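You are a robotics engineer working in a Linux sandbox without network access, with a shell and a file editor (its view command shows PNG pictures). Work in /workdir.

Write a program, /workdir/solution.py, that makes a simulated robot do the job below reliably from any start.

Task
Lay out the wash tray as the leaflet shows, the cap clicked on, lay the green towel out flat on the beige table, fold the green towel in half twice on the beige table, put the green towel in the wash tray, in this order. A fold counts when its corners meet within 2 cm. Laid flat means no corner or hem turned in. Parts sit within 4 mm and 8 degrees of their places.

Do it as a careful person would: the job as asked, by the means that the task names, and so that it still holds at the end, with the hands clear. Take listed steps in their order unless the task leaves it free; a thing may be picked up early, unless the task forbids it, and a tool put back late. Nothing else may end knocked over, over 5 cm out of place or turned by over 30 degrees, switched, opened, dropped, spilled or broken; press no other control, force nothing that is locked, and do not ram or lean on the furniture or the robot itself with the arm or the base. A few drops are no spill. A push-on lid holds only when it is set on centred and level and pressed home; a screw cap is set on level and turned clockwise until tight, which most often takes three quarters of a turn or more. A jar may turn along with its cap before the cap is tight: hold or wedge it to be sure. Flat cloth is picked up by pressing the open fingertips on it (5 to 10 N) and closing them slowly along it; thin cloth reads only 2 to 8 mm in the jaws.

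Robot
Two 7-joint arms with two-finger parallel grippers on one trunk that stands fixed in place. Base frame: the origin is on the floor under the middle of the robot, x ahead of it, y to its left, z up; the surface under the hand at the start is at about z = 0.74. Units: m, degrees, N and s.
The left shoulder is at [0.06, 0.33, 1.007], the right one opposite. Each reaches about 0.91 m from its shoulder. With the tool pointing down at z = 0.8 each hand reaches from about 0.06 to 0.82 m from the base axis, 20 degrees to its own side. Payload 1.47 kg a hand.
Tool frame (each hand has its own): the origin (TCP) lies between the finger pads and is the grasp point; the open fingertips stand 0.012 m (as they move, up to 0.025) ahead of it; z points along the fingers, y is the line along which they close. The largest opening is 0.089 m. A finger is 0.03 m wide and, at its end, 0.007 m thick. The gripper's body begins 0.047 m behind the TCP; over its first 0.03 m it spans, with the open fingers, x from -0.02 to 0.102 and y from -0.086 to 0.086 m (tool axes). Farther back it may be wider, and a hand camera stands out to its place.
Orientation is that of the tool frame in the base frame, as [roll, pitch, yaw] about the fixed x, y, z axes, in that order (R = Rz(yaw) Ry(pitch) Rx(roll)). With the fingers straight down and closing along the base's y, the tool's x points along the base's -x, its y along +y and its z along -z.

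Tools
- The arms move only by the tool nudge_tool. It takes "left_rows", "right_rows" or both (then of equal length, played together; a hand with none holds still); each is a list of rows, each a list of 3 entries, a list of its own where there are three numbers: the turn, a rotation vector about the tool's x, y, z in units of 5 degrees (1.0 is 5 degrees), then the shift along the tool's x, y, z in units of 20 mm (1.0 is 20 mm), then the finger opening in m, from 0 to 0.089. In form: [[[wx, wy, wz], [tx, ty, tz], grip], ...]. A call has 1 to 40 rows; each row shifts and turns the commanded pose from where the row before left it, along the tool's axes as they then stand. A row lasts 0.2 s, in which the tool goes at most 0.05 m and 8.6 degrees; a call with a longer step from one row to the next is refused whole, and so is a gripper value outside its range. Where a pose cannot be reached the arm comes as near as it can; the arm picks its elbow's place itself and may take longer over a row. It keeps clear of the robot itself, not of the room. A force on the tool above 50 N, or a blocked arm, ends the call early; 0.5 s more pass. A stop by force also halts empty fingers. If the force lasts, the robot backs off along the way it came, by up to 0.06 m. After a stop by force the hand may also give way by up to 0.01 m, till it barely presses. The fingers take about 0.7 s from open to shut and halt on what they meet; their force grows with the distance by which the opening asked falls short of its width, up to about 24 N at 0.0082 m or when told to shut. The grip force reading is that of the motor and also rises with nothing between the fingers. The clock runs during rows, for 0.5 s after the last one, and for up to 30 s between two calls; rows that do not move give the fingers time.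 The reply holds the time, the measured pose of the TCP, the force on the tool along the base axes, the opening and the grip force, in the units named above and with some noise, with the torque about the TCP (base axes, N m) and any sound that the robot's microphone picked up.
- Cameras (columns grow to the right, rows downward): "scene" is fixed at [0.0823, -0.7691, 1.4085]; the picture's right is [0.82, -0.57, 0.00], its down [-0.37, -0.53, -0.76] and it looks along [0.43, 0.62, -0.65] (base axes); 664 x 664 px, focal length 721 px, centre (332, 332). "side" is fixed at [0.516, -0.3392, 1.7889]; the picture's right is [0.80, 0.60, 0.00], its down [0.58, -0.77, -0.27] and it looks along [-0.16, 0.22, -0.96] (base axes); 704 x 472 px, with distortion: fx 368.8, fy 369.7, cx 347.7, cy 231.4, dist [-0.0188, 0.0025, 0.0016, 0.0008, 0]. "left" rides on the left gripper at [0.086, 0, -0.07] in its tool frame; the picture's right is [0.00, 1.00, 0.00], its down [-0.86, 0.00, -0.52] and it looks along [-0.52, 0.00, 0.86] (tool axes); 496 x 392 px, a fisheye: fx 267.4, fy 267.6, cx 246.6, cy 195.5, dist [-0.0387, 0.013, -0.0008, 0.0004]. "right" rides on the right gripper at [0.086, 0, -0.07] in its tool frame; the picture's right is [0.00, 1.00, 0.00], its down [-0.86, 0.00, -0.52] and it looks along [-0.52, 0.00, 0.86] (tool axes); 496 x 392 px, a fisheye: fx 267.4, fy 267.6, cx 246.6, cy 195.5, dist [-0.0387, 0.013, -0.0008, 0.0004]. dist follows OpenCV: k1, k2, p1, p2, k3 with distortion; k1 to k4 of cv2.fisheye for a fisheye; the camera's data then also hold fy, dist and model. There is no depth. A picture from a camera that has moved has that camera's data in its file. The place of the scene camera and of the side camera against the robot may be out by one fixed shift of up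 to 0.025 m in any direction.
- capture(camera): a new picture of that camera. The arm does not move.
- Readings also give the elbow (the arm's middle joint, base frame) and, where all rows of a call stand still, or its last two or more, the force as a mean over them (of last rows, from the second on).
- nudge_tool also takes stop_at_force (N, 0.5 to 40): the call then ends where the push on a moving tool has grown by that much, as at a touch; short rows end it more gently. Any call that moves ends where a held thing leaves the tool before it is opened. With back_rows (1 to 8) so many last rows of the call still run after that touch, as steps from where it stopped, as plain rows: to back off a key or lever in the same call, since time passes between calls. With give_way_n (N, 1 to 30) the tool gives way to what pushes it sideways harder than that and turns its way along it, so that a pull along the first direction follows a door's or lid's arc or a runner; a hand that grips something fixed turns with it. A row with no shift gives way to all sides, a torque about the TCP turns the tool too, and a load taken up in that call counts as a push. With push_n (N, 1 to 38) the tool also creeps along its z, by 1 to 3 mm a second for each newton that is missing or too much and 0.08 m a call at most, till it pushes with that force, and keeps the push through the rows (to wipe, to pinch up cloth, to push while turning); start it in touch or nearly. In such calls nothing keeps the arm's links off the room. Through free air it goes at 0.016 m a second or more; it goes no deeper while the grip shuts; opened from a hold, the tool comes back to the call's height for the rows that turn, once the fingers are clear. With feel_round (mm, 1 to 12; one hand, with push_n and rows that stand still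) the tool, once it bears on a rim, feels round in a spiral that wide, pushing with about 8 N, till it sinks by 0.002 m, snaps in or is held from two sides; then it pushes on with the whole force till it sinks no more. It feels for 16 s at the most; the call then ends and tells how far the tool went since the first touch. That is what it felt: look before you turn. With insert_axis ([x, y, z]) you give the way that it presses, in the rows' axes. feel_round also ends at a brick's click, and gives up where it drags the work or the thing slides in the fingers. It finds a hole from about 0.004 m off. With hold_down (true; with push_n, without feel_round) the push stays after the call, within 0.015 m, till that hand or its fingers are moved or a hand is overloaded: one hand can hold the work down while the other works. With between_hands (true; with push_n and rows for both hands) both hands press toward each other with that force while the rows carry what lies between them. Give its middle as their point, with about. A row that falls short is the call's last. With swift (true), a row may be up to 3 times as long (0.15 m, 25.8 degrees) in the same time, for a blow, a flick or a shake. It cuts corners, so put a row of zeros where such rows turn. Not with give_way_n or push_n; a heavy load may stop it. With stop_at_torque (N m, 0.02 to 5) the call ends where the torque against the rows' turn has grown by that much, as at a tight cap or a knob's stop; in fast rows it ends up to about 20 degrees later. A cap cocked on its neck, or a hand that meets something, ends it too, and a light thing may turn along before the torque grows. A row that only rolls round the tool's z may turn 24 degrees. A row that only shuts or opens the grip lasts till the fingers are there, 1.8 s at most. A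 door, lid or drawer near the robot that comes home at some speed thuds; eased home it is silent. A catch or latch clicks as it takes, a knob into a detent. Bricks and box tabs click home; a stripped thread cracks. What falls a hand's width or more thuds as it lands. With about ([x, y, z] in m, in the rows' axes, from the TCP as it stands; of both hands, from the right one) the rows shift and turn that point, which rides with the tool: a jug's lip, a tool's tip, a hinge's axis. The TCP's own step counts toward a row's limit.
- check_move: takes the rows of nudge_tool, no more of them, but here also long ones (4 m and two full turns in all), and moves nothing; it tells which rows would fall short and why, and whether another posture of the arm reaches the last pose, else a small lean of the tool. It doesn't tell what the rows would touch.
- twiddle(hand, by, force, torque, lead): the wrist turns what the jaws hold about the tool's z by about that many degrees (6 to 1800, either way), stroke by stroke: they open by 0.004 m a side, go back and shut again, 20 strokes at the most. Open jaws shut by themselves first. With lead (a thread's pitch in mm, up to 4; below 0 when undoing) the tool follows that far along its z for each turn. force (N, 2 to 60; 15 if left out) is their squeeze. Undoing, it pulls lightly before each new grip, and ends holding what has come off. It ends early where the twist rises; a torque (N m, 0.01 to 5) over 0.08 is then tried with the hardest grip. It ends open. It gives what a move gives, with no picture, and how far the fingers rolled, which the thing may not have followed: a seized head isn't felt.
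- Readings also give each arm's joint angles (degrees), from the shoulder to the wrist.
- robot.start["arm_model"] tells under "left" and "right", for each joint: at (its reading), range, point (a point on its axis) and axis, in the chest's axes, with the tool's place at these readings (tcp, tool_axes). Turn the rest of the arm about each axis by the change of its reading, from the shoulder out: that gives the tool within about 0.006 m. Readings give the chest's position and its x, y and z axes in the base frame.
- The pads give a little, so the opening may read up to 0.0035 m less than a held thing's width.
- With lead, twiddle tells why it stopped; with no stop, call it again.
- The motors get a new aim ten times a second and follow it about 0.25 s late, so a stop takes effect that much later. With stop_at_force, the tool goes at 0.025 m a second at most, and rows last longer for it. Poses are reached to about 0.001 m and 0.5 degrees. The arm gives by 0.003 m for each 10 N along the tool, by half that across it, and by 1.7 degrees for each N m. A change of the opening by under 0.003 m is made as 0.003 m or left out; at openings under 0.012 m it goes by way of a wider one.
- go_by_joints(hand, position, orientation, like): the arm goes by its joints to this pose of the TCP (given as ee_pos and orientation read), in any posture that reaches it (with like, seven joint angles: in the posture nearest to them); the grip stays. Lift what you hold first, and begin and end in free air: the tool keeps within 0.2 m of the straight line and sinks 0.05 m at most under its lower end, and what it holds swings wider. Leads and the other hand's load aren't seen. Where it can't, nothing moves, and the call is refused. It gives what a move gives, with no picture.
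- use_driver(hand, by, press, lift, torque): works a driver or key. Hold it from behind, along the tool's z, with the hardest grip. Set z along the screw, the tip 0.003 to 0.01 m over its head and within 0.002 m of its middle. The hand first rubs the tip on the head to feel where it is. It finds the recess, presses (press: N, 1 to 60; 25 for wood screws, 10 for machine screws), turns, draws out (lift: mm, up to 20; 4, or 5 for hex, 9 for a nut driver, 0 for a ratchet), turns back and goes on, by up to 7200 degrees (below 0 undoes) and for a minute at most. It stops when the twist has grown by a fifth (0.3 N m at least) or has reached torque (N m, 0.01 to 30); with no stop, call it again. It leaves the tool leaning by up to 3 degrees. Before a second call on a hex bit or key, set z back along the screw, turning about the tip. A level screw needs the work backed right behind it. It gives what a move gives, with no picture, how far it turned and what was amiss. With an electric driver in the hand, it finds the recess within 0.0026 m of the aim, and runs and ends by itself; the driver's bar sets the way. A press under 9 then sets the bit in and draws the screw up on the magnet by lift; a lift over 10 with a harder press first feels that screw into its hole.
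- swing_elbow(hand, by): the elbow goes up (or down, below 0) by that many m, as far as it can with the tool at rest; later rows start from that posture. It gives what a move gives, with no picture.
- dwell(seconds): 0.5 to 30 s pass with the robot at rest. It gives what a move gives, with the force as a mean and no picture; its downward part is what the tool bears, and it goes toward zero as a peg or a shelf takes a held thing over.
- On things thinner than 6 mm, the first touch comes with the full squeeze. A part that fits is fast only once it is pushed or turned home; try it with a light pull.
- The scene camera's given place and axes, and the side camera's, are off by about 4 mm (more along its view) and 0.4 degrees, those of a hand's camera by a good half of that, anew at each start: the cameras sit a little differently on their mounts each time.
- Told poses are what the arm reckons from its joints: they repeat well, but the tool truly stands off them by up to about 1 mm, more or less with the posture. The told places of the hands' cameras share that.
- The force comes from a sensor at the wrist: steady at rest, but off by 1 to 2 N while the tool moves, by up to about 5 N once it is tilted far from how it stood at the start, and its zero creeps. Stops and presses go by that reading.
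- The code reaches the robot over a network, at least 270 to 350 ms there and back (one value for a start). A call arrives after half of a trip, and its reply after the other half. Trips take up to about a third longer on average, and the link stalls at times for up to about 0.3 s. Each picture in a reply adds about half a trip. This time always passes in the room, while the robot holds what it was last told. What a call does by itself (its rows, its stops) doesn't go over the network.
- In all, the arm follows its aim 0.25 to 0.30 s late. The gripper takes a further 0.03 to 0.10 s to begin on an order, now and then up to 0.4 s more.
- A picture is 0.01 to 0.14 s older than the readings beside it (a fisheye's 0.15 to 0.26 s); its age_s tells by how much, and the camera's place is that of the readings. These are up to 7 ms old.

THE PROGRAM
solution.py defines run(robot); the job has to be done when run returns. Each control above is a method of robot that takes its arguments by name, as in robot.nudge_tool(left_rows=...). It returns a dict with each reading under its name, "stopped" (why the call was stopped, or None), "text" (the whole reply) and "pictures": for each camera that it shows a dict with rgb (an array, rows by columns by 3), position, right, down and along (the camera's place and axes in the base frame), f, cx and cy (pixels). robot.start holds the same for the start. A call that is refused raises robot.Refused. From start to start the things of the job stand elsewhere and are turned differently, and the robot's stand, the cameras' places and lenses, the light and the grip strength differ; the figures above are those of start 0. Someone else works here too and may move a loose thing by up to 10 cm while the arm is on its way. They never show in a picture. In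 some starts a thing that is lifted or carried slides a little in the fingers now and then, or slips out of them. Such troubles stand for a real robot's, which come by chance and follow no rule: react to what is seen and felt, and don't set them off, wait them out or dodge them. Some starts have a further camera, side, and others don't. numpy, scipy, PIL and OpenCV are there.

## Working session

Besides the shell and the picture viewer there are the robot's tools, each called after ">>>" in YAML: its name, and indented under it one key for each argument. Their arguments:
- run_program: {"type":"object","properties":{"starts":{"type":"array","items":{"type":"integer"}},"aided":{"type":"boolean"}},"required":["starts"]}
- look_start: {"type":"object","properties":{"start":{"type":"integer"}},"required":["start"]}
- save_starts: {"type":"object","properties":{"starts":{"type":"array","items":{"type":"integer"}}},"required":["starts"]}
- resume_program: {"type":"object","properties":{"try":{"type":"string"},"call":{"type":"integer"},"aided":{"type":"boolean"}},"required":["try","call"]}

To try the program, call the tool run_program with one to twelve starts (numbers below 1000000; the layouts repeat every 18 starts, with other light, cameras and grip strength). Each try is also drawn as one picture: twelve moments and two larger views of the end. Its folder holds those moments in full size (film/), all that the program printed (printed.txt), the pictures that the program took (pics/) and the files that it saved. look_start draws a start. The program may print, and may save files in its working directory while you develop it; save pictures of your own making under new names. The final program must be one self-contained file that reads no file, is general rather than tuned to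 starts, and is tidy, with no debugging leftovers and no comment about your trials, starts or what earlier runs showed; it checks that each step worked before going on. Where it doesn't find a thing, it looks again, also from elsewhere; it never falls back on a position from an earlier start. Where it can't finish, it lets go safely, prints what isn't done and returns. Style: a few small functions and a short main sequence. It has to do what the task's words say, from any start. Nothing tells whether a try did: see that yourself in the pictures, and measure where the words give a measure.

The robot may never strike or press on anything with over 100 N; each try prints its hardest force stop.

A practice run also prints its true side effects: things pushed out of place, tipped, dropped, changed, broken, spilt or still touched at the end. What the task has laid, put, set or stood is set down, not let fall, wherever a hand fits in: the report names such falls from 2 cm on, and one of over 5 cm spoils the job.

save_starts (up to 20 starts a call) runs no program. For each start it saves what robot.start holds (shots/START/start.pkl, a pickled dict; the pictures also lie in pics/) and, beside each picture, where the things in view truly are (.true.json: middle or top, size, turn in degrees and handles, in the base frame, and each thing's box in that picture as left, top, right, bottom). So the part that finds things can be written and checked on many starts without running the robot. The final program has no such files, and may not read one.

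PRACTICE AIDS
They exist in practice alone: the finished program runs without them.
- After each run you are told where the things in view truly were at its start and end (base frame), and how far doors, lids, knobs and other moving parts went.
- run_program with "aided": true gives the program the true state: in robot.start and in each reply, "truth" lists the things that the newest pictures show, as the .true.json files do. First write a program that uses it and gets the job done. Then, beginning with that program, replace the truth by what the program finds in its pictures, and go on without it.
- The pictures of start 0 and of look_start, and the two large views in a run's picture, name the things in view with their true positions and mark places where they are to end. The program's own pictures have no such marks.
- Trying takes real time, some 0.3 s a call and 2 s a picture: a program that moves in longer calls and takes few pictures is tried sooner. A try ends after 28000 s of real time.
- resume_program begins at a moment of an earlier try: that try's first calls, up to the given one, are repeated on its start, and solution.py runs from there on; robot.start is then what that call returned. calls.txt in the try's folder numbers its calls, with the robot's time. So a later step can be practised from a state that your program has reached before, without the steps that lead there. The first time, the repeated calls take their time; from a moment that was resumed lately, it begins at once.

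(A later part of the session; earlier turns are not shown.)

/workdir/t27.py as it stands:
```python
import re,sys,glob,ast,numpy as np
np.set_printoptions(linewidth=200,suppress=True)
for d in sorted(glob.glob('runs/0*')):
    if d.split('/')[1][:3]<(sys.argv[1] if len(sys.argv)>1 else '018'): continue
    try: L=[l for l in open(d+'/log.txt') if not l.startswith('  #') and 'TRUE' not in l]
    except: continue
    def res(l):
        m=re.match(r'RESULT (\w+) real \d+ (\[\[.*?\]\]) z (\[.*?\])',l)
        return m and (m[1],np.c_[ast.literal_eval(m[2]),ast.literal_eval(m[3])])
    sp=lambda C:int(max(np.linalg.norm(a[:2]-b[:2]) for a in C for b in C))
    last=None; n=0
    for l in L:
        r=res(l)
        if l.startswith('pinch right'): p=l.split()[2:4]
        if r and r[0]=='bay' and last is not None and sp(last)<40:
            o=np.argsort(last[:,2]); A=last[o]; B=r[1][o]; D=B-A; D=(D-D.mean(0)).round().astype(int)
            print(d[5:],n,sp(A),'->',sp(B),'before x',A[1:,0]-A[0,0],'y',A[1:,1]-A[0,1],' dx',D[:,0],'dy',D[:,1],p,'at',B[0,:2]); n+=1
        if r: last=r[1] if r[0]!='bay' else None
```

```bash
cd /workdir; cat tw.py keys.py mkstate.py; cat src/room.py
```

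```text
def corners(b):
    return np.array(b.robot.truth['green towel']['own_corners'])

def snap(b):
    b.robot.capture(camera='scene')

def tf(b, P):
    return (np.asarray(P)[..., :2] - b.tray[:2]) @ turn(UP, b.tray[3])[:2, :2]

def mm(x):
    return (np.asarray(x) * 1000).round().astype(int).tolist()

def report(t, tag, o=None):
    b = t.bench
    if 'green towel' not in b.robot.truth: 
        return print('RESULT', tag, o and ('area %.2f' % (o.area / SHORT / LONG), o.tips and 'crease %.2f' % o.creases().max(), [(mm(p.place - t.origin), int(p.angle), int(p.blunt * 1000)) for p in o.tips]))
    C = corners(b); T = b.robot.truth['green towel']
    print('RESULT', tag, 'real %d' % (time.time() - _T0), mm(C[:, :2] - t.origin), 'z', mm(C[:, 2] - TABLE), 'd01,12,23,30,02,13', [int(np.linalg.norm(C[i] - C[j]) * 1000) for i, j in ((0, 1), (1, 2), (2, 3), (3, 0), (0, 2), (1, 3))], mm(T['top_z'] - TABLE), T['lies_open'])
    if o and o.tips: print('   SEEN area %.2f crease %.2f' % (o.area / SHORT / LONG, o.creases().max()), [(mm(p.place - t.origin), int(p.angle), int(p.blunt * 1000)) for p in o.tips])

def clear_parts(b):
    spots = [(0.3, 0.76), (0.3, 0.64), (0.3, 0.52)]
    snap(b)
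    for name, w, seat in (('white soap dish', 0.058, (0.085, 0.02, 90)), ('pink soap', 0.044, (0.085, 0.024, 90)), ('orange hand scrubber', 0.032, (-0.008, 0.018, 0)), ('white push cap', 0.033, (-0.09, 0.008, 0))):
        t = b.robot.truth.get(name)
        if not t: continue
        if tf(b, t['centre'])[0] > 0.23: continue
        b.clutter = b.clutter[np.linalg.norm(b.clutter[:, :2] - t['centre'][:2], axis=1) > 0.065]
        yaw = t['yaw'] + 90 * (name[0] == 'o'); hand = 'right' if tf(b, t['centre'])[1] < 0.42 else 'left'
        yaw = wrap(yaw + 140, 180) - 140 if hand == 'right' else wrap(yaw - 90, 180) + 90
        b.park(OTHER[hand]); b.travel(hand, at(t['centre'], 0.034), down(yaw), w + 0.02); b.move(hand, grip=w - 0.012, least=4)
        g, gy = (b.in_tray(0.1055, seat[0], seat[1] + 0.04), -90 if seat[2] else -180) if hand == 'right' else (b.in_tray(*spots.pop(0), 0.037), yaw)
        via = [(b.in_tray(0.27, 0.5, 0.07), None, None)] if hand == 'left' else []
        b.follow([{hand: p} for p in [(at(t['centre'], 0.09), None, None), *via, (g + 0.04 * UP, down(gy), None), (g, None, None)]], speed=0.2)
        b.move(hand, grip=w + 0.012, least=2)

TUNE = {}
def tell(t, tag):
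    b = t.bench
    if 'green towel' in b.robot.truth: print('  ', tag, mm(corners(b) - at(t.origin, 0)), 'top', mm(b.robot.truth['green towel']['top_z'] - TABLE), {h[0]: mm(b.place(h) - at(t.origin, 0)) for h in SIDE if b.place(h)[2] < 1.05})
KEYS = {0: [(0.0823), (-0.7691), (1.4085)], 1: [(0.7561), (-0.5328), (1.5982)], 2: [(0.3236), (-0.8773), (1.3614)], 3: [(0.1512), (-0.9924), (1.7441)], 4: [(0.3854), (-0.8519), (1.458)], 5: [(0.3608), (-0.5203), (1.5927)], 6: [(0.2262), (-0.8044), (1.3596)], 7: [(0.3192), (-0.5481), (1.5656)], 8: [(0.7875), (-0.5426), (1.6078)], 9: [(0.7312), (0.4014), (1.6242)], 10: [(0.0099), (-1.1473), (1.5356)], 11: [(0.2475), (-0.8066), (1.3952)], 12: [(0.6412), (-0.5255), (1.6247)], 13: [(0.7429), (0.4683), (1.5563)], 14: [(0.7045), (-0.6753), (1.5554)], 15: [(0.1566), (-0.7134), (1.4708)], 16: [(0.7076), (-0.6352), (1.5873)], 17: [(0.1496), (-0.6983), (1.4085)]}
exec(open('lib.py').read()); TUNE={}; exec(open('src/towel.py').read()); note=lambda *a:None
out={}
for run in sys.argv[1:]:
    b=bench_of(run); t=Towel(b,b.leaflet); st=b.robot.start; P=t.things; P=P[(P[:,0]<b.tray[0]+.4)&(P[:,1]<b.tray[1]+.75)]
    L=open(f'runs/{run}/log.txt').read().split('\n'); tr=[l for l in L if re.match(r'tray \[',l)][-1]
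    tray=[float(x) for x in re.findall(r'-?\d+\.?\d*(?:e-?\d+)?',tr)][:4]
    out[run]=dict(arm_model=st['arm_model'],chest=st['chest position'],beige={h:b.beige[h].tolist() for h in SIDE},mount=b.mount['right'].tolist(),tray=tray,f=list(st['pictures']['scene']['position']),things=np.unique((P*100).round().astype(int),axis=0).ravel().tolist())
open('state.py','w').write('BASES = '+repr(out).replace(', ',',')+'\n'+'''
def resume(robot):
    robot = Spy(robot)
    f = np.array(robot.capture(camera='scene')['pictures']['scene']['position'])
    key = min(BASES, key=lambda k: np.linalg.norm(BASES[k]['f'] - f)); base = BASES[key]
    robot.start = dict(robot.dwell(seconds=0.5), arm_model=base['arm_model']); robot.start['chest position'] = base['chest']
    b = Bench.__new__(Bench); Arms.__init__(b, robot)
    b.mount = {'left': np.zeros(6), 'right': np.array(base['mount'])}; b.beige = {h: np.array(v, np.float32) for h, v in base['beige'].items()}
    b.tray = np.array(base['tray']); b.grip = {h: (b.gap(h) if b.gap(h) > 0.015 else 0.0) for h in SIDE}; b.key = key
    b.clutter = np.zeros((0, 3)); print('tray', b.tray, b.mount['right'] * 1000, key)
    return Towel(b, np.array(base['things']).reshape(-1, 3) / 100)
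''')
# ---------------------------------------------------------------- the work place

# how high a thing of each colour may stand over the table
TALLEST = {"table": -1, "white": 0.14, "grey": 0.07, "dark": 1, "wood": 0.03, "green": 0.08, "pink": 0.16,
           "magenta": 0.16, "orange": 0.04, "yellow": 0.11, "blue": 0.14}
HIGH = TABLE + 0.27
PARK = {"left": (np.array([0.36, 0.40, 1.10]), down(35, -15)), "right": (np.array([0.36, -0.40, 1.10]), down(-35, -15))}


def obstacles(views):
    """Points of a 1 cm grid that stand on the table and that every view shows as filled by something."""
    grid = np.moveaxis(np.mgrid[0.15:1.05:0.01, -0.7:0.8:0.01, TABLE + 0.01:TABLE + 0.175:0.01], 0, -1)
    filled, seen = np.ones(grid.shape[:3], bool), np.zeros(grid.shape[:3])
    for view in views:
        points = grid[filled]
        pixels = view.pixels(points)
        shown = sample(view.clear, pixels) > 0.99
        limits = ndimage.maximum_filter(np.float32([TALLEST[name] for name in NAMES])[view.labels], 5)
        seen[filled] += shown
        filled[filled.copy()] = ~shown | (sample(limits, pixels) > points[:, 2] - TABLE - 0.005)
    filled &= seen >= 3
    for level in range(1, filled.shape[2]):
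        below = ndimage.binary_closing(filled[..., level - 1], np.ones((3, 3))) | filled[..., level - 1]
        filled[..., level] &= below | np.roll(below, 1, 0)
    return grid[filled]


def easel(ups, sides, backs=0.0):
    """Points of the leaflet's easel, by their shares of the way up, to the left, and from the card to the prop."""
    ups, sides, backs = (np.ravel(shares) for shares in np.broadcast_arrays(ups, sides, backs))
    return np.c_[0.145 * ups - 0.0965 + 0.193 * (1 - ups) * backs, 0.21 * sides, 0.265 * ups]


def find_leaflet(views, tray):
    """The points that the leaflet fills: it stands behind the tray, where a white border meets the table."""
    poses = np.mgrid[0.27:0.44:0.01, -0.01:0.15:0.01, 0:1, -16:17:4].reshape(4, -1).T + tray
    borders = [np.vstack([easel(np.linspace(0.08, 0.7, 8), [[-1 - grow / 0.21], [1 + grow / 0.21]]),
                          easel(-grow / 0.3, np.linspace(-0.9, 0.9, 14))]) for grow in (-0.009, 0.009)]
    inner, outer = (np.array([posed(border, pose) for pose in poses]) for border in borders)
    score = sum(sample(view.mask("white", "grey") * view.clear, view.pixels(inner))
                * sample(view.mask("table", "wood") * view.clear, view.pixels(outer)) for view in views).sum(1)
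    note("leaflet", poses[score.argmax()] - tray, score.max())
    return posed(easel(*np.mgrid[0:1:24j, -1.02:1.02:36j, 0:1:12j]), poses[score.argmax()])


def hand_spheres(gap):
    """The gripper as spheres [x, y, z, radius] in the tool frame."""
    half = [(0.007, gap / 2 + 0.005, 0.012, 0.008), (-0.007, gap / 2 + 0.005, 0.012, 0.008), (0, gap / 2 + 0.008, -0.015, 0.015),
            (0, gap / 2 + 0.02, -0.045, 0.018), (0, gap / 2 + 0.03, -0.065, 0.016),
            (0, 0.018, -0.075, 0.036), (0, 0.018, -0.11, 0.036), (0, 0.015, -0.14, 0.038)]
    middle = [(-0.042, 0, -0.098, 0.024), (0.088, 0, -0.075, 0.022), (0.06, 0, -0.11, 0.012), (0, 0, -0.18, 0.045), (0, 0, -0.24, 0.055)]
    return np.vstack([half, np.array(half) * [1, -1, 1, 1], middle])


class Bench(Arms):
    """The robot together with what it has seen of the table."""

    def __init__(self, robot):
        super().__init__(robot)
        self.mount = {hand: np.zeros(6) for hand in SIDE}
        self.beige = {hand: View(robot.start["pictures"][hand]).beige for hand in SIDE}
        self.views, self.tray, self.clutter, self.leaflet = [], None, None, None

    def look(self, hand):
        return View(self.robot.capture(camera=hand)["pictures"][hand], self.mount[hand], self.beige[hand])

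    def travel(self, hand, place, axes, grip=None):
        """Takes an empty hand up, over and down to a pose."""
        here, high = self.place(hand), HIGH
        if np.linalg.norm(here - place) < 0.07 and Rotation.from_matrix(axes @ self.axes(hand).T).magnitude() < 0.3:
            return self.move(hand, place, axes, grip)
        if here[2] < high - 0.01:
            self.move(hand, self.over(hand, here, self.axes(hand), high), speed=0.24)
        above = self.over(hand, place, axes, high)
        if not self.swing(hand, above, axes):
            if self.grip[OTHER[hand]] > 0:
                self.park(OTHER[hand])
            if not self.swing(hand, above, axes):
                return False
        if np.linalg.norm(above - place) > 0.002 or grip is not None and abs(grip - self.grip[hand]) > 0.002:
            return self.move(hand, place, axes, grip, speed=0.24)
        return True

    def over(self, hand, place, axes, height):
        """A place at that height over the given one, drawn toward the shoulder as far as the arm needs it."""
        inward = unit((self.model[hand].shoulder - place) * [1, 1, 0])
        for shift in np.arange(0, 0.2, 0.02):
            above = np.r_[place[:2], max(place[2], height)] + shift * inward
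            if self.model[hand].solve(above, axes, margin=3.0) is not None:
                return above
        return np.r_[place[:2], max(place[2], height)]

    def park(self, hand):
        place, axes = PARK[hand]
        if np.linalg.norm(self.place(hand) - place) > 0.02:
            if self.place(hand)[2] < HIGH - 0.01:
                self.move(hand, self.over(hand, self.place(hand), self.axes(hand), HIGH), speed=0.24)
            self.swing(hand, place, axes)

    def survey(self, shift=0.0):
        """Pictures of the whole table from both hands, and the clutter that they show."""
        self.views = []
        for hand, far in (("left", 0.22), ("right", -0.13)):
            self.park(OTHER[hand])
            for place, axes in ((np.array([0.43, SIDE[hand] * 0.05 + shift, 1.09]), down(-SIDE[hand] * 10, -12)),
                                (np.array([0.69, far + shift, 1.09]), down(180, 25, 0)), PARK[hand]):
                if self.travel(hand, place, axes, OPEN):
                    self.views.append(self.look(hand))
        self.clutter = obstacles(self.views)

    def measure_tray(self):
        """Finds the tray and uses it to calibrate the right hand's camera."""
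        for shift in (0.0, -0.06, 0.06):
            self.survey(shift)
            pose, agreement = find(TRAY, self.views)
            if agreement > 0.3:
                break
        else:
            raise Failed("the wash tray was not found")
        pose[3] = wrap(pose[3], 90)
        self.leaflet = find_leaflet(self.views, pose)
        own = self.views[-3:]
        for yaw, height, ahead in ((-90, 0.15, 0.10), (-180, 0.24, 0.08), (-270, 0.15, 0.10)):
            place, axes = posed(np.array([ahead, 0, height]), pose), down(yaw + pose[3], -8)
            if self.travel("right", place, axes):
                own.append(self.look("right"))
        self.mount["right"], self.tray = calibrate(TRAY, pose, own)
        self.views += own[3:]
        self.clutter = obstacles(self.views)

    def in_tray(self, x, y, height=0.0):
        return posed(np.array([x, y, height]), self.tray)

    def from_tray(self, points):
        """How far points lie ahead of the tray's middle and to its left."""
        return ((np.asarray(points)[..., :2] - self.tray[:2]) @ turn(UP, self.tray[3])[:2, :2]).T

    def may_lie(self, pose):
        """Whether a loose part can rest in that pose: on the open table, or in the tray."""
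        x, y = self.from_tray(pose)
        if abs(x) < 0.153 and abs(y) < 0.145:
            return pose[2] > 0 and (pose[2] > BAY) == (x > 0.06)
        return pose[2] == 0 and -0.19 < x < 0.5 and -0.2 < y < (0.85 if x > 0.17 else 0.61)

    def retire(self):
        """Sets down whatever a hand still holds, and takes both hands out of the way."""
        for hand in SIDE:
            if self.gap(hand) > self.grip[hand] + 0.0015 and self.now[hand + "_grasp_force"] > 3:
                self.move(hand, at(self.place(hand), 0.015), stop_at_force=4)
                self.move(hand, grip=min(self.gap(hand) + 0.02, OPEN), least=3)
            self.park(hand)


def room(tree, poses, gap, load=np.zeros((0, 3))):
    """The least distance from the gripper, and from points that it carries, to the points of a tree."""
    spheres = np.vstack([hand_spheres(gap), np.c_[load, np.zeros(len(load))]])
    centres = np.array([place + spheres[:, :3] @ axes.T for place, axes in poses])
    over_table = np.where(spheres[:, 3] > 0.015, centres[..., 2] - TABLE, 1.0)
    return (np.minimum(tree.query(centres, distance_upper_bound=0.12)[0], over_table) - spheres[:, 3]).min()
```

```bash
cd /workdir; grep -nE "RESULT|open_out|pinch|lay_by|IN BAY|SEEN" runs/026_start89/log.txt | cut -c1-260 | tail -48
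```

```text
951:   SEEN area 0.21 crease 0.23 [([-13, 430], 142, 4), ([90, 396], 92, 10), ([145, 471], 97, 3), ([84, 541], 166, 51), ([33, 565], 125, 7), ([-20, 548], 138, 6), ([-68, 503], 65, 17)]
953:open_out left [-0.0675  0.5031] 65.14117274639881 (0, np.float64(166.88493295798528))
963:pinch left 0.04 0.0082 15.5 0.033399999999999985
980:pinch right 0.052 0.0133 17.5 0.030000000000000027
1001:RESULT see real 3497 [[183, 518], [201, 504], [162, 235], [75, 273]] z [3, 5, 5, 7] d01,12,23,30,02,13 [22, 271, 94, 267, 283, 263] 51 0.32
1002:   SEEN area 0.32 crease 0.21 [([118, 176], 62, 8), ([174, 286], 96, 7), ([202, 508], 70, 12), ([85, 561], 83, 11)]
1004:open_out left [0.2019 0.5076] 70.11196172001777 (0, np.float64(5.1250950559274004))
1014:pinch weak 0.0061 7.7
1019:pinch left 0.04 0.0041 27.9 0.03149999999999997
1037:pinch right 0.052 0.0044 27.6 0.028900000000000037
1059:RESULT see real 3733 [[14, 170], [-116, 327], [45, 223], [4, 211]] z [3, 3, 3, 26] d01,12,23,30,02,13 [203, 191, 48, 48, 61, 168] 56 0.31
1060:   SEEN area 0.32 crease 0.46 [([0, 141], 74, 10), ([43, 226], 160, 43), ([87, 250], 98, 8), ([68, 318], 147, 4), ([-128, 320], 116, 13), ([-157, 219], 118, 5)]
1062:open_out left [-0.0003  0.1407] 74.94312868627186 (np.float64(103.56958837609723), np.float64(-20.45830634341435))
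1068:pinch on the rim
1073:pinch on the rim
1079:pinch on the rim
1086:RESULT see real 3778 [[14, 170], [-116, 327], [45, 223], [6, 211]] z [3, 3, 3, 25] d01,12,23,30,02,13 [203, 191, 46, 47, 61, 169] 56 0.31
1087:   SEEN area 0.32 crease 0.42 [([-156, 218], 120, 2), ([3, 142], 71, 11), ([44, 226], 164, 61), ([87, 249], 91, 10), ([74, 316], 149, 9), ([-145, 303], 111, 10)]
1089:open_out left [0.003  0.1421] 71.17081311519118 (np.float64(107.69242714842319), np.float64(-19.644307866546605))
1095:pinch on the rim
1100:pinch on the rim
1106:pinch on the rim
1113:RESULT see real 3829 [[14, 170], [-116, 327], [45, 223], [7, 211]] z [3, 3, 3, 22] d01,12,23,30,02,13 [203, 191, 44, 45, 61, 170] 56 0.31
1114:   SEEN area 0.32 crease 0.45 [([-155, 217], 123, 2), ([-1, 140], 74, 11), ([45, 226], 177, 339), ([86, 249], 98, 8), ([68, 318], 144, 6), ([-129, 319], 116, 10)]
1116:open_out left [-0.0009  0.1405] 74.32246781736626 (np.float64(102.37858287477962), np.float64(-20.066247584745653))
1122:pinch on the rim
1127:pinch on the rim
1133:pinch on the rim
1140:RESULT see real 3875 [[14, 170], [-116, 327], [45, 223], [7, 211]] z [3, 3, 3, 23] d01,12,23,30,02,13 [203, 191, 44, 46, 61, 170] 56 0.31
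1141:   SEEN area 0.32 crease 0.41 [([-156, 218], 121, 1), ([1, 141], 70, 12), ([45, 226], 179, 85112), ([87, 250], 94, 9), ([67, 319], 148, 6), ([-146, 300], 115, 10)]
1143:open_out left [0.0012 0.1412] 70.73714570947828 (np.float64(104.97454645049669), np.float64(-20.180243444279235))
1149:pinch on the rim
1154:pinch on the rim
1160:pinch on the rim
1167:RESULT see real 3924 [[14, 170], [-116, 327], [45, 223], [7, 211]] z [3, 3, 3, 21] d01,12,23,30,02,13 [203, 191, 43, 45, 61, 170] 56 0.31
1168:   SEEN area 0.32 crease 0.39 [([-156, 219], 119, 2), ([1, 140], 71, 11), ([45, 226], 166, 55), ([87, 248], 97, 10), ([75, 316], 145, 10), ([-121, 325], 140, 24)]
1170:open_out left [0.001  0.1404] 71.38043928564505 (np.float64(101.23530235091899), np.float64(-19.830259088719025))
1176:pinch on the rim
1181:pinch on the rim
1187:pinch on the rim
1194:RESULT see real 3969 [[14, 170], [-116, 327], [45, 223], [7, 211]] z [3, 3, 3, 21] d01,12,23,30,02,13 [203, 191, 43, 45, 61, 170] 56 0.31
1195:   SEEN area 0.32 crease 0.44 [([-157, 220], 119, 2), ([0, 141], 72, 12), ([45, 226], 176, 226), ([85, 248], 101, 12), ([75, 316], 146, 10), ([-130, 318], 109, 11)]
1197:open_out left [-0.0002  0.1407] 72.09106833462967 (np.float64(102.19250271106327), np.float64(-19.786425637636995))
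1203:pinch on the rim
1208:pinch on the rim
1214:pinch on the rim
1221:RESULT see real 4013 [[14, 170], [-116, 327], [45, 223], [7, 211]] z [3, 3, 3, 21] d01,12,23,30,02,13 [203, 191, 43, 45, 61, 170] 56 0.31
1222:   SEEN area 0.32 crease 0.45 [([-157, 219], 118, 3), ([0, 141], 72, 11), ([45, 226], 179, 1097), ([87, 250], 95, 9), ([75, 316], 147, 11), ([-129, 318], 109, 11)]
```

```bash
cd /workdir; grep -nE "stow|PINCHED|RESULT|SEEN|corners|in bay|#3[34][0-9] " runs/026_start91/log.txt | cut -c1-300 | tail -36; python3 t27.py 026; diff <(sed -n '/def stow/,/put_down()/p' src_025/towel.py) <(sed -n '/def stow/,/put_down()/p' src/towel.py)
```

```text
525:   PINCHED [[-92, 575, 3], [136, 564, 8], [120, 178, 9], [-110, 182, 6]] top 28 {'l': [134, 548, 29], 'r': [120, 199, 32]}
551:RESULT see real 1592 [[-93, 574], [-87, 565], [-114, 194], [-110, 182]] z [3, 22, 17, 8] d01,12,23,30,02,13 [21, 372, 15, 392, 380, 383] 22 0.51
552:   SEEN area 0.53 crease 0.14 [([-119, 190], 87, 10), ([23, 167], 84, 4), ([43, 581], 82, 6), ([-93, 574], 97, 1)]
553:corners 1 -4 [array([0.1358, 0.144 ]), array([0.3845, 0.4142]), np.float64(0.5288179867524955)] [(97, 1), (82, 6), (87, 10), (84, 4)]
554:corners 1 -4 [array([0.1358, 0.144 ]), array([0.3845, 0.4142]), np.float64(0.5288179867524955)] [(97, 1), (82, 6), (87, 10), (84, 4)]
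566:   PINCHED [[-94, 568, 3], [-89, 559, 21], [-110, 209, 37], [-91, 191, 3]] top 46 {'l': [-52, 218, 30]}
570:  #330 724.7 (17.3) nudge  l [0.3617, 0.193, 0.797] F[0.4, -0.2, -0.6] g7.3/23 q[36, -6, -12, 157, -3, 29, 23] 
573:  #331 726.0 (5.5) nudge  l [0.3623, 0.2082, 0.7976] F[0.2, 0.1, -0.4] g39.9/0 q[34, -7, -13, 158, -3, 29, 21] 
576:  #332 727.3 (5.1) nudge  l [0.3636, 0.2186, 0.805] F[0.3, 0.2, -0.4] g39.9/0 q[33, -9, -14, 158, -4, 31, 20] 
579:  #333 728.6 (2.0) nudge  l [0.364, 0.2323, 0.8157] F[0.4, -0.3, -0.4] g36.0/0 q[32, -12, -15, 158, -6, 33, 18] 
582:  #334 730.2 (1.9) nudge  l [0.3641, 0.2321, 0.9759] F[0.3, -0.2, -1.1] g36.0/0 q[32, -31, -12, 143, -7, 67, 21] 
583:  #335 731.3 (2.0) nudge  l [0.3644, 0.2327, 1.0097] F[0.2, 0.7, -0.5] g36.0/0 q[32, -32, -12, 138, -6, 72, 20] 
584:  #336 736.0 (5.1) go_by  l [0.3604, 0.3999, 1.1] F[0.6, 0.0, -0.1] g36.0/0 q[-16, -20, 0, 113, 4, 100, -161] 
585:  #337 741.4 (6.0) go_by  r [0.3599, 0.0359, 1.0802] F[-0.8, -0.2, 0.1] g88.9/0 q[52, -9, 4, 112, -14, 68, 60] 
586:  #338 capture right real 1707 took 1.7
587:RESULT see real 1706 [[-95, 568], [-91, 560], [-92, 580], [-89, 570]] z [3, 8, 8, 26] d01,12,23,30,02,13 [10, 20, 20, 23, 13, 20] 45 0.27
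588:   SEEN area 0.28 crease 0.14 [([-111, 376], 80, 6), ([42, 383], 93, 4), ([40, 585], 95, 4), ([-98, 588], 90, 5)]
589:corners 2 0 [array([0.1378, 0.1523]), array([0.2119, 0.2016]), np.float64(0.28230245358708833)] [(90, 5), (95, 4), (80, 6), (93, 4)]
590:corners 2 0 [array([0.1378, 0.1523]), array([0.2119, 0.2016]), np.float64(0.28230245358708833)] [(90, 5), (95, 4), (80, 6), (93, 4)]
591:stow (0, np.float64(-181.49023654156503))
592:  #339 743.6 (2.0) go_by  r [0.3609, 0.0741, 1.0092] F[-1.4, 0.4, 0.1] g88.9/0 q[50, -1, 0, 114, 8, 58, 47] 
593:  #340 745.9 (2.5) nudge  r [0.3619, 0.0742, 0.801] F[-0.4, -0.5, 0.4] g86.1/0 q[49, 16, 2, 129, 15, 24, 40] 
594:  #341 748.8 (7.6) nudge {'stop_at_force': 5} r [0.3614, 0.0744, 0.7631] F[-1.2, -0.2, 1.7] g86.1/1 q[48, 22, 4, 129, 16, 19, 38] STOP
595:  #342 752.1 (17.8) nudge {'push_n': 7} r [0.3634, 0.107, 0.7738] F[-0.5, -2.4, 6.9] g18.5/26 q[50, 24, 3, 124, 15, 21, 42] 
597:  #343 753.4 (8.3) nudge  r [0.363, 0.1132, 0.7741] F[-1.0, -2.3, 5.1] g18.5/26 q[51, 24, 3, 123, 14, 22, 43] 
600:   PINCHED [[-95, 576, 3], [-92, 567, 8], [-92, 587, 8], [-89, 576, 26]] top 57 {'r': [-32, 452, 34]}
601:  #344 759.6 (38.3) nudge  r [0.3469, -0.3607, 0.7887] F[-0.2, 0.6, 2.0] g18.5/26 q[27, -15, -38, 164, -20, 29, 8] 
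603:  #345 760.9 (7.4) nudge  r [0.3469, -0.3607, 0.7884] F[-0.52, 0.13, 2.14] g18.5/26 q[28, -15, -38, 164, -20, 29, 8] 
604:  #346 763.0 (11.1) nudge  r [0.3465, -0.4006, 0.7872] F[-0.7, -0.2, 0.1] g86.1/0 q[24, -14, -43, 163, -21, 28, 0] 
606:  #347 765.0 (2.9) nudge  r [0.347, -0.3977, 1.0099] F[-0.8, -0.1, 0.0] g86.1/0 q[22, -41, -27, 141, -18, 78, 5] 
607:  #348 766.6 (1.7) go_by  r [0.3053, -0.2891, 1.0097] F[-0.8, -0.4, 0.3] g86.1/0 q[12, -64, 0, 160, -3, 68, 13] 
608:  #349 768.2 (1.6) nudge  r [0.3044, -0.2898, 1.0099] F[-0.7, -0.3, 0.4] g88.9/0 q[12, -65, 0, 160, -3, 68, 13] 
610:RESULT bay real 1809 [[-113, 112], [-113, 81], [-115, 100], [-114, 94]] z [9, 15, 15, 31] d01,12,23,30,02,13 [31, 19, 17, 28, 13, 20] 48 0.26
611:   SEEN area 0.26 crease 0.28 [([-117, -89], 88, 5), ([29, -84], 88, 5), ([22, 105], 91, 5), ([-117, 108], 91, 6)]
612:corners 3 0 [array([0.139 , 0.1462]), array([0.1972, 0.1895]), np.float64(0.26118108032465714)] [(91, 6), (91, 5), (88, 5), (88, 5)]
613:in bay -0.1201800556456126 0.027839657319945185 -0.08762654563235364 0.11040055185091527
026_start84 0 13 -> 13 before x [-1  2  2] y [ 1  8 -5]  dx [-1 -1  2  0] dy [ 1  1 -1 -1] ['0.08600000000000001', '0.0184'] at [-116  109]
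026_start85 0 11 -> 13 before x [ 5  2 -2] y [ -6   1 -10]  dx [-1  0  2  0] dy [ 0  2 -1 -2] ['0.08600000000000001', '0.0184'] at [-117  106]
026_start87 0 10 -> 11 before x [1 4 4] y [ 0  7 -3]  dx [ 1  1  1 -3] dy [ 2  2 -2 -2] ['0.08600000000000001', '0.0164'] at [-115  107]
026_start88 0 18 -> 17 before x [ -4 -12   5] y [ 3  3 -4]  dx [-1  0  2 -2] dy [ 0  1  2 -2] ['0.08600000000000001', '0.0177'] at [-112  102]
026_start89 0 13 -> 15 before x [4 7 9] y [-1 12  0]  dx [0 0 1 0] dy [ 3  3 -1 -4] ['0.08600000000000001', '0.0163'] at [-125  102]
026_start90 0 17 -> 14 before x [-12 -10  -8] y [ -7  -1 -15]  dx [-3 -1  4  1] dy [-4  3  1  1] ['0.08600000000000001', '0.0183'] at [-106  111]
026_start91 0 20 -> 31 before x [4 3 6] y [-8 12  2]  dx [ 4  0 -1 -3] dy [17 -6 -7 -3] ['0.08600000000000001', '0.0185'] at [-113  112]
026_start92 0 22 -> 19 before x [-13  -6 -14] y [ -4   6 -15]  dx [-2  1  2  0] dy [-2  2 -2  2] ['0.08600000000000001', '0.0189'] at [-106  110]
026_start92 1 17 -> 15 before x [ 2  1 -3] y [ -4   7 -10]  dx [-1 -2  2  1] dy [-2  3 -2  0] ['0.08600000000000001', '0.0189'] at [-115  106]
026_start93 0 12 -> 13 before x [ 8 10  4] y [-1  5 -6]  dx [ 0 -1  2 -1] dy [ 2  1 -2 -1] ['0.08600000000000001', '0.0184'] at [-114  109]
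026_start94 0 12 -> 13 before x [ 4 11  9] y [-6  1 -8]  dx [ 1  1  2 -4] dy [ 0  2  0 -2] ['0.08600000000000001', '0.0179'] at [-121  108]
026_start94 1 17 -> 14 before x [-5 -2 -7] y [ -5   2 -15]  dx [-4 -1  2  2] dy [-3  1  0  3] ['0.08600000000000001', '0.0186'] at [-117  109]
026_start95 0 18 -> 18 before x [ 0 11 -1] y [ -2   2 -12]  dx [ 1  1  0 -1] dy [-1 -1  0  1] ['0.08600000000000001', '0.0185'] at [-113  105]
2c2
<         """Lifts the folded towel by its crease and lays it into the tray's bay, its corners first."""
---
>         """Takes the folded towel by its crease and draws it over the rim into the tray's bay."""
8,10c8,9
<             up = [(at(crease - back * out, height), down(yaw)) for back, height in ((0.085, 0.07), (0.1, 0.14), (0.05, 0.2))]
<             return up + [(bench.in_tray(-0.047, y, height), down(yaw + spin))
<                          for y, height in ((0.19, 0.2), (0.14, 0.185), (0.09, 0.14), (0.03, 0.08), (-0.017, 0.045))]
---
>             way = ((np.clip(bench.from_tray(crease)[1] - 0.11, 0.09, 0.27), 0.13), (0.08, 0.13), (0.02, 0.08), (-0.022, 0.046))
>             return [(at(crease - 0.06 * out, 0.06), down(yaw))] + [(bench.in_tray(-0.048, y, height), down(yaw + spin)) for y, height in way]
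```

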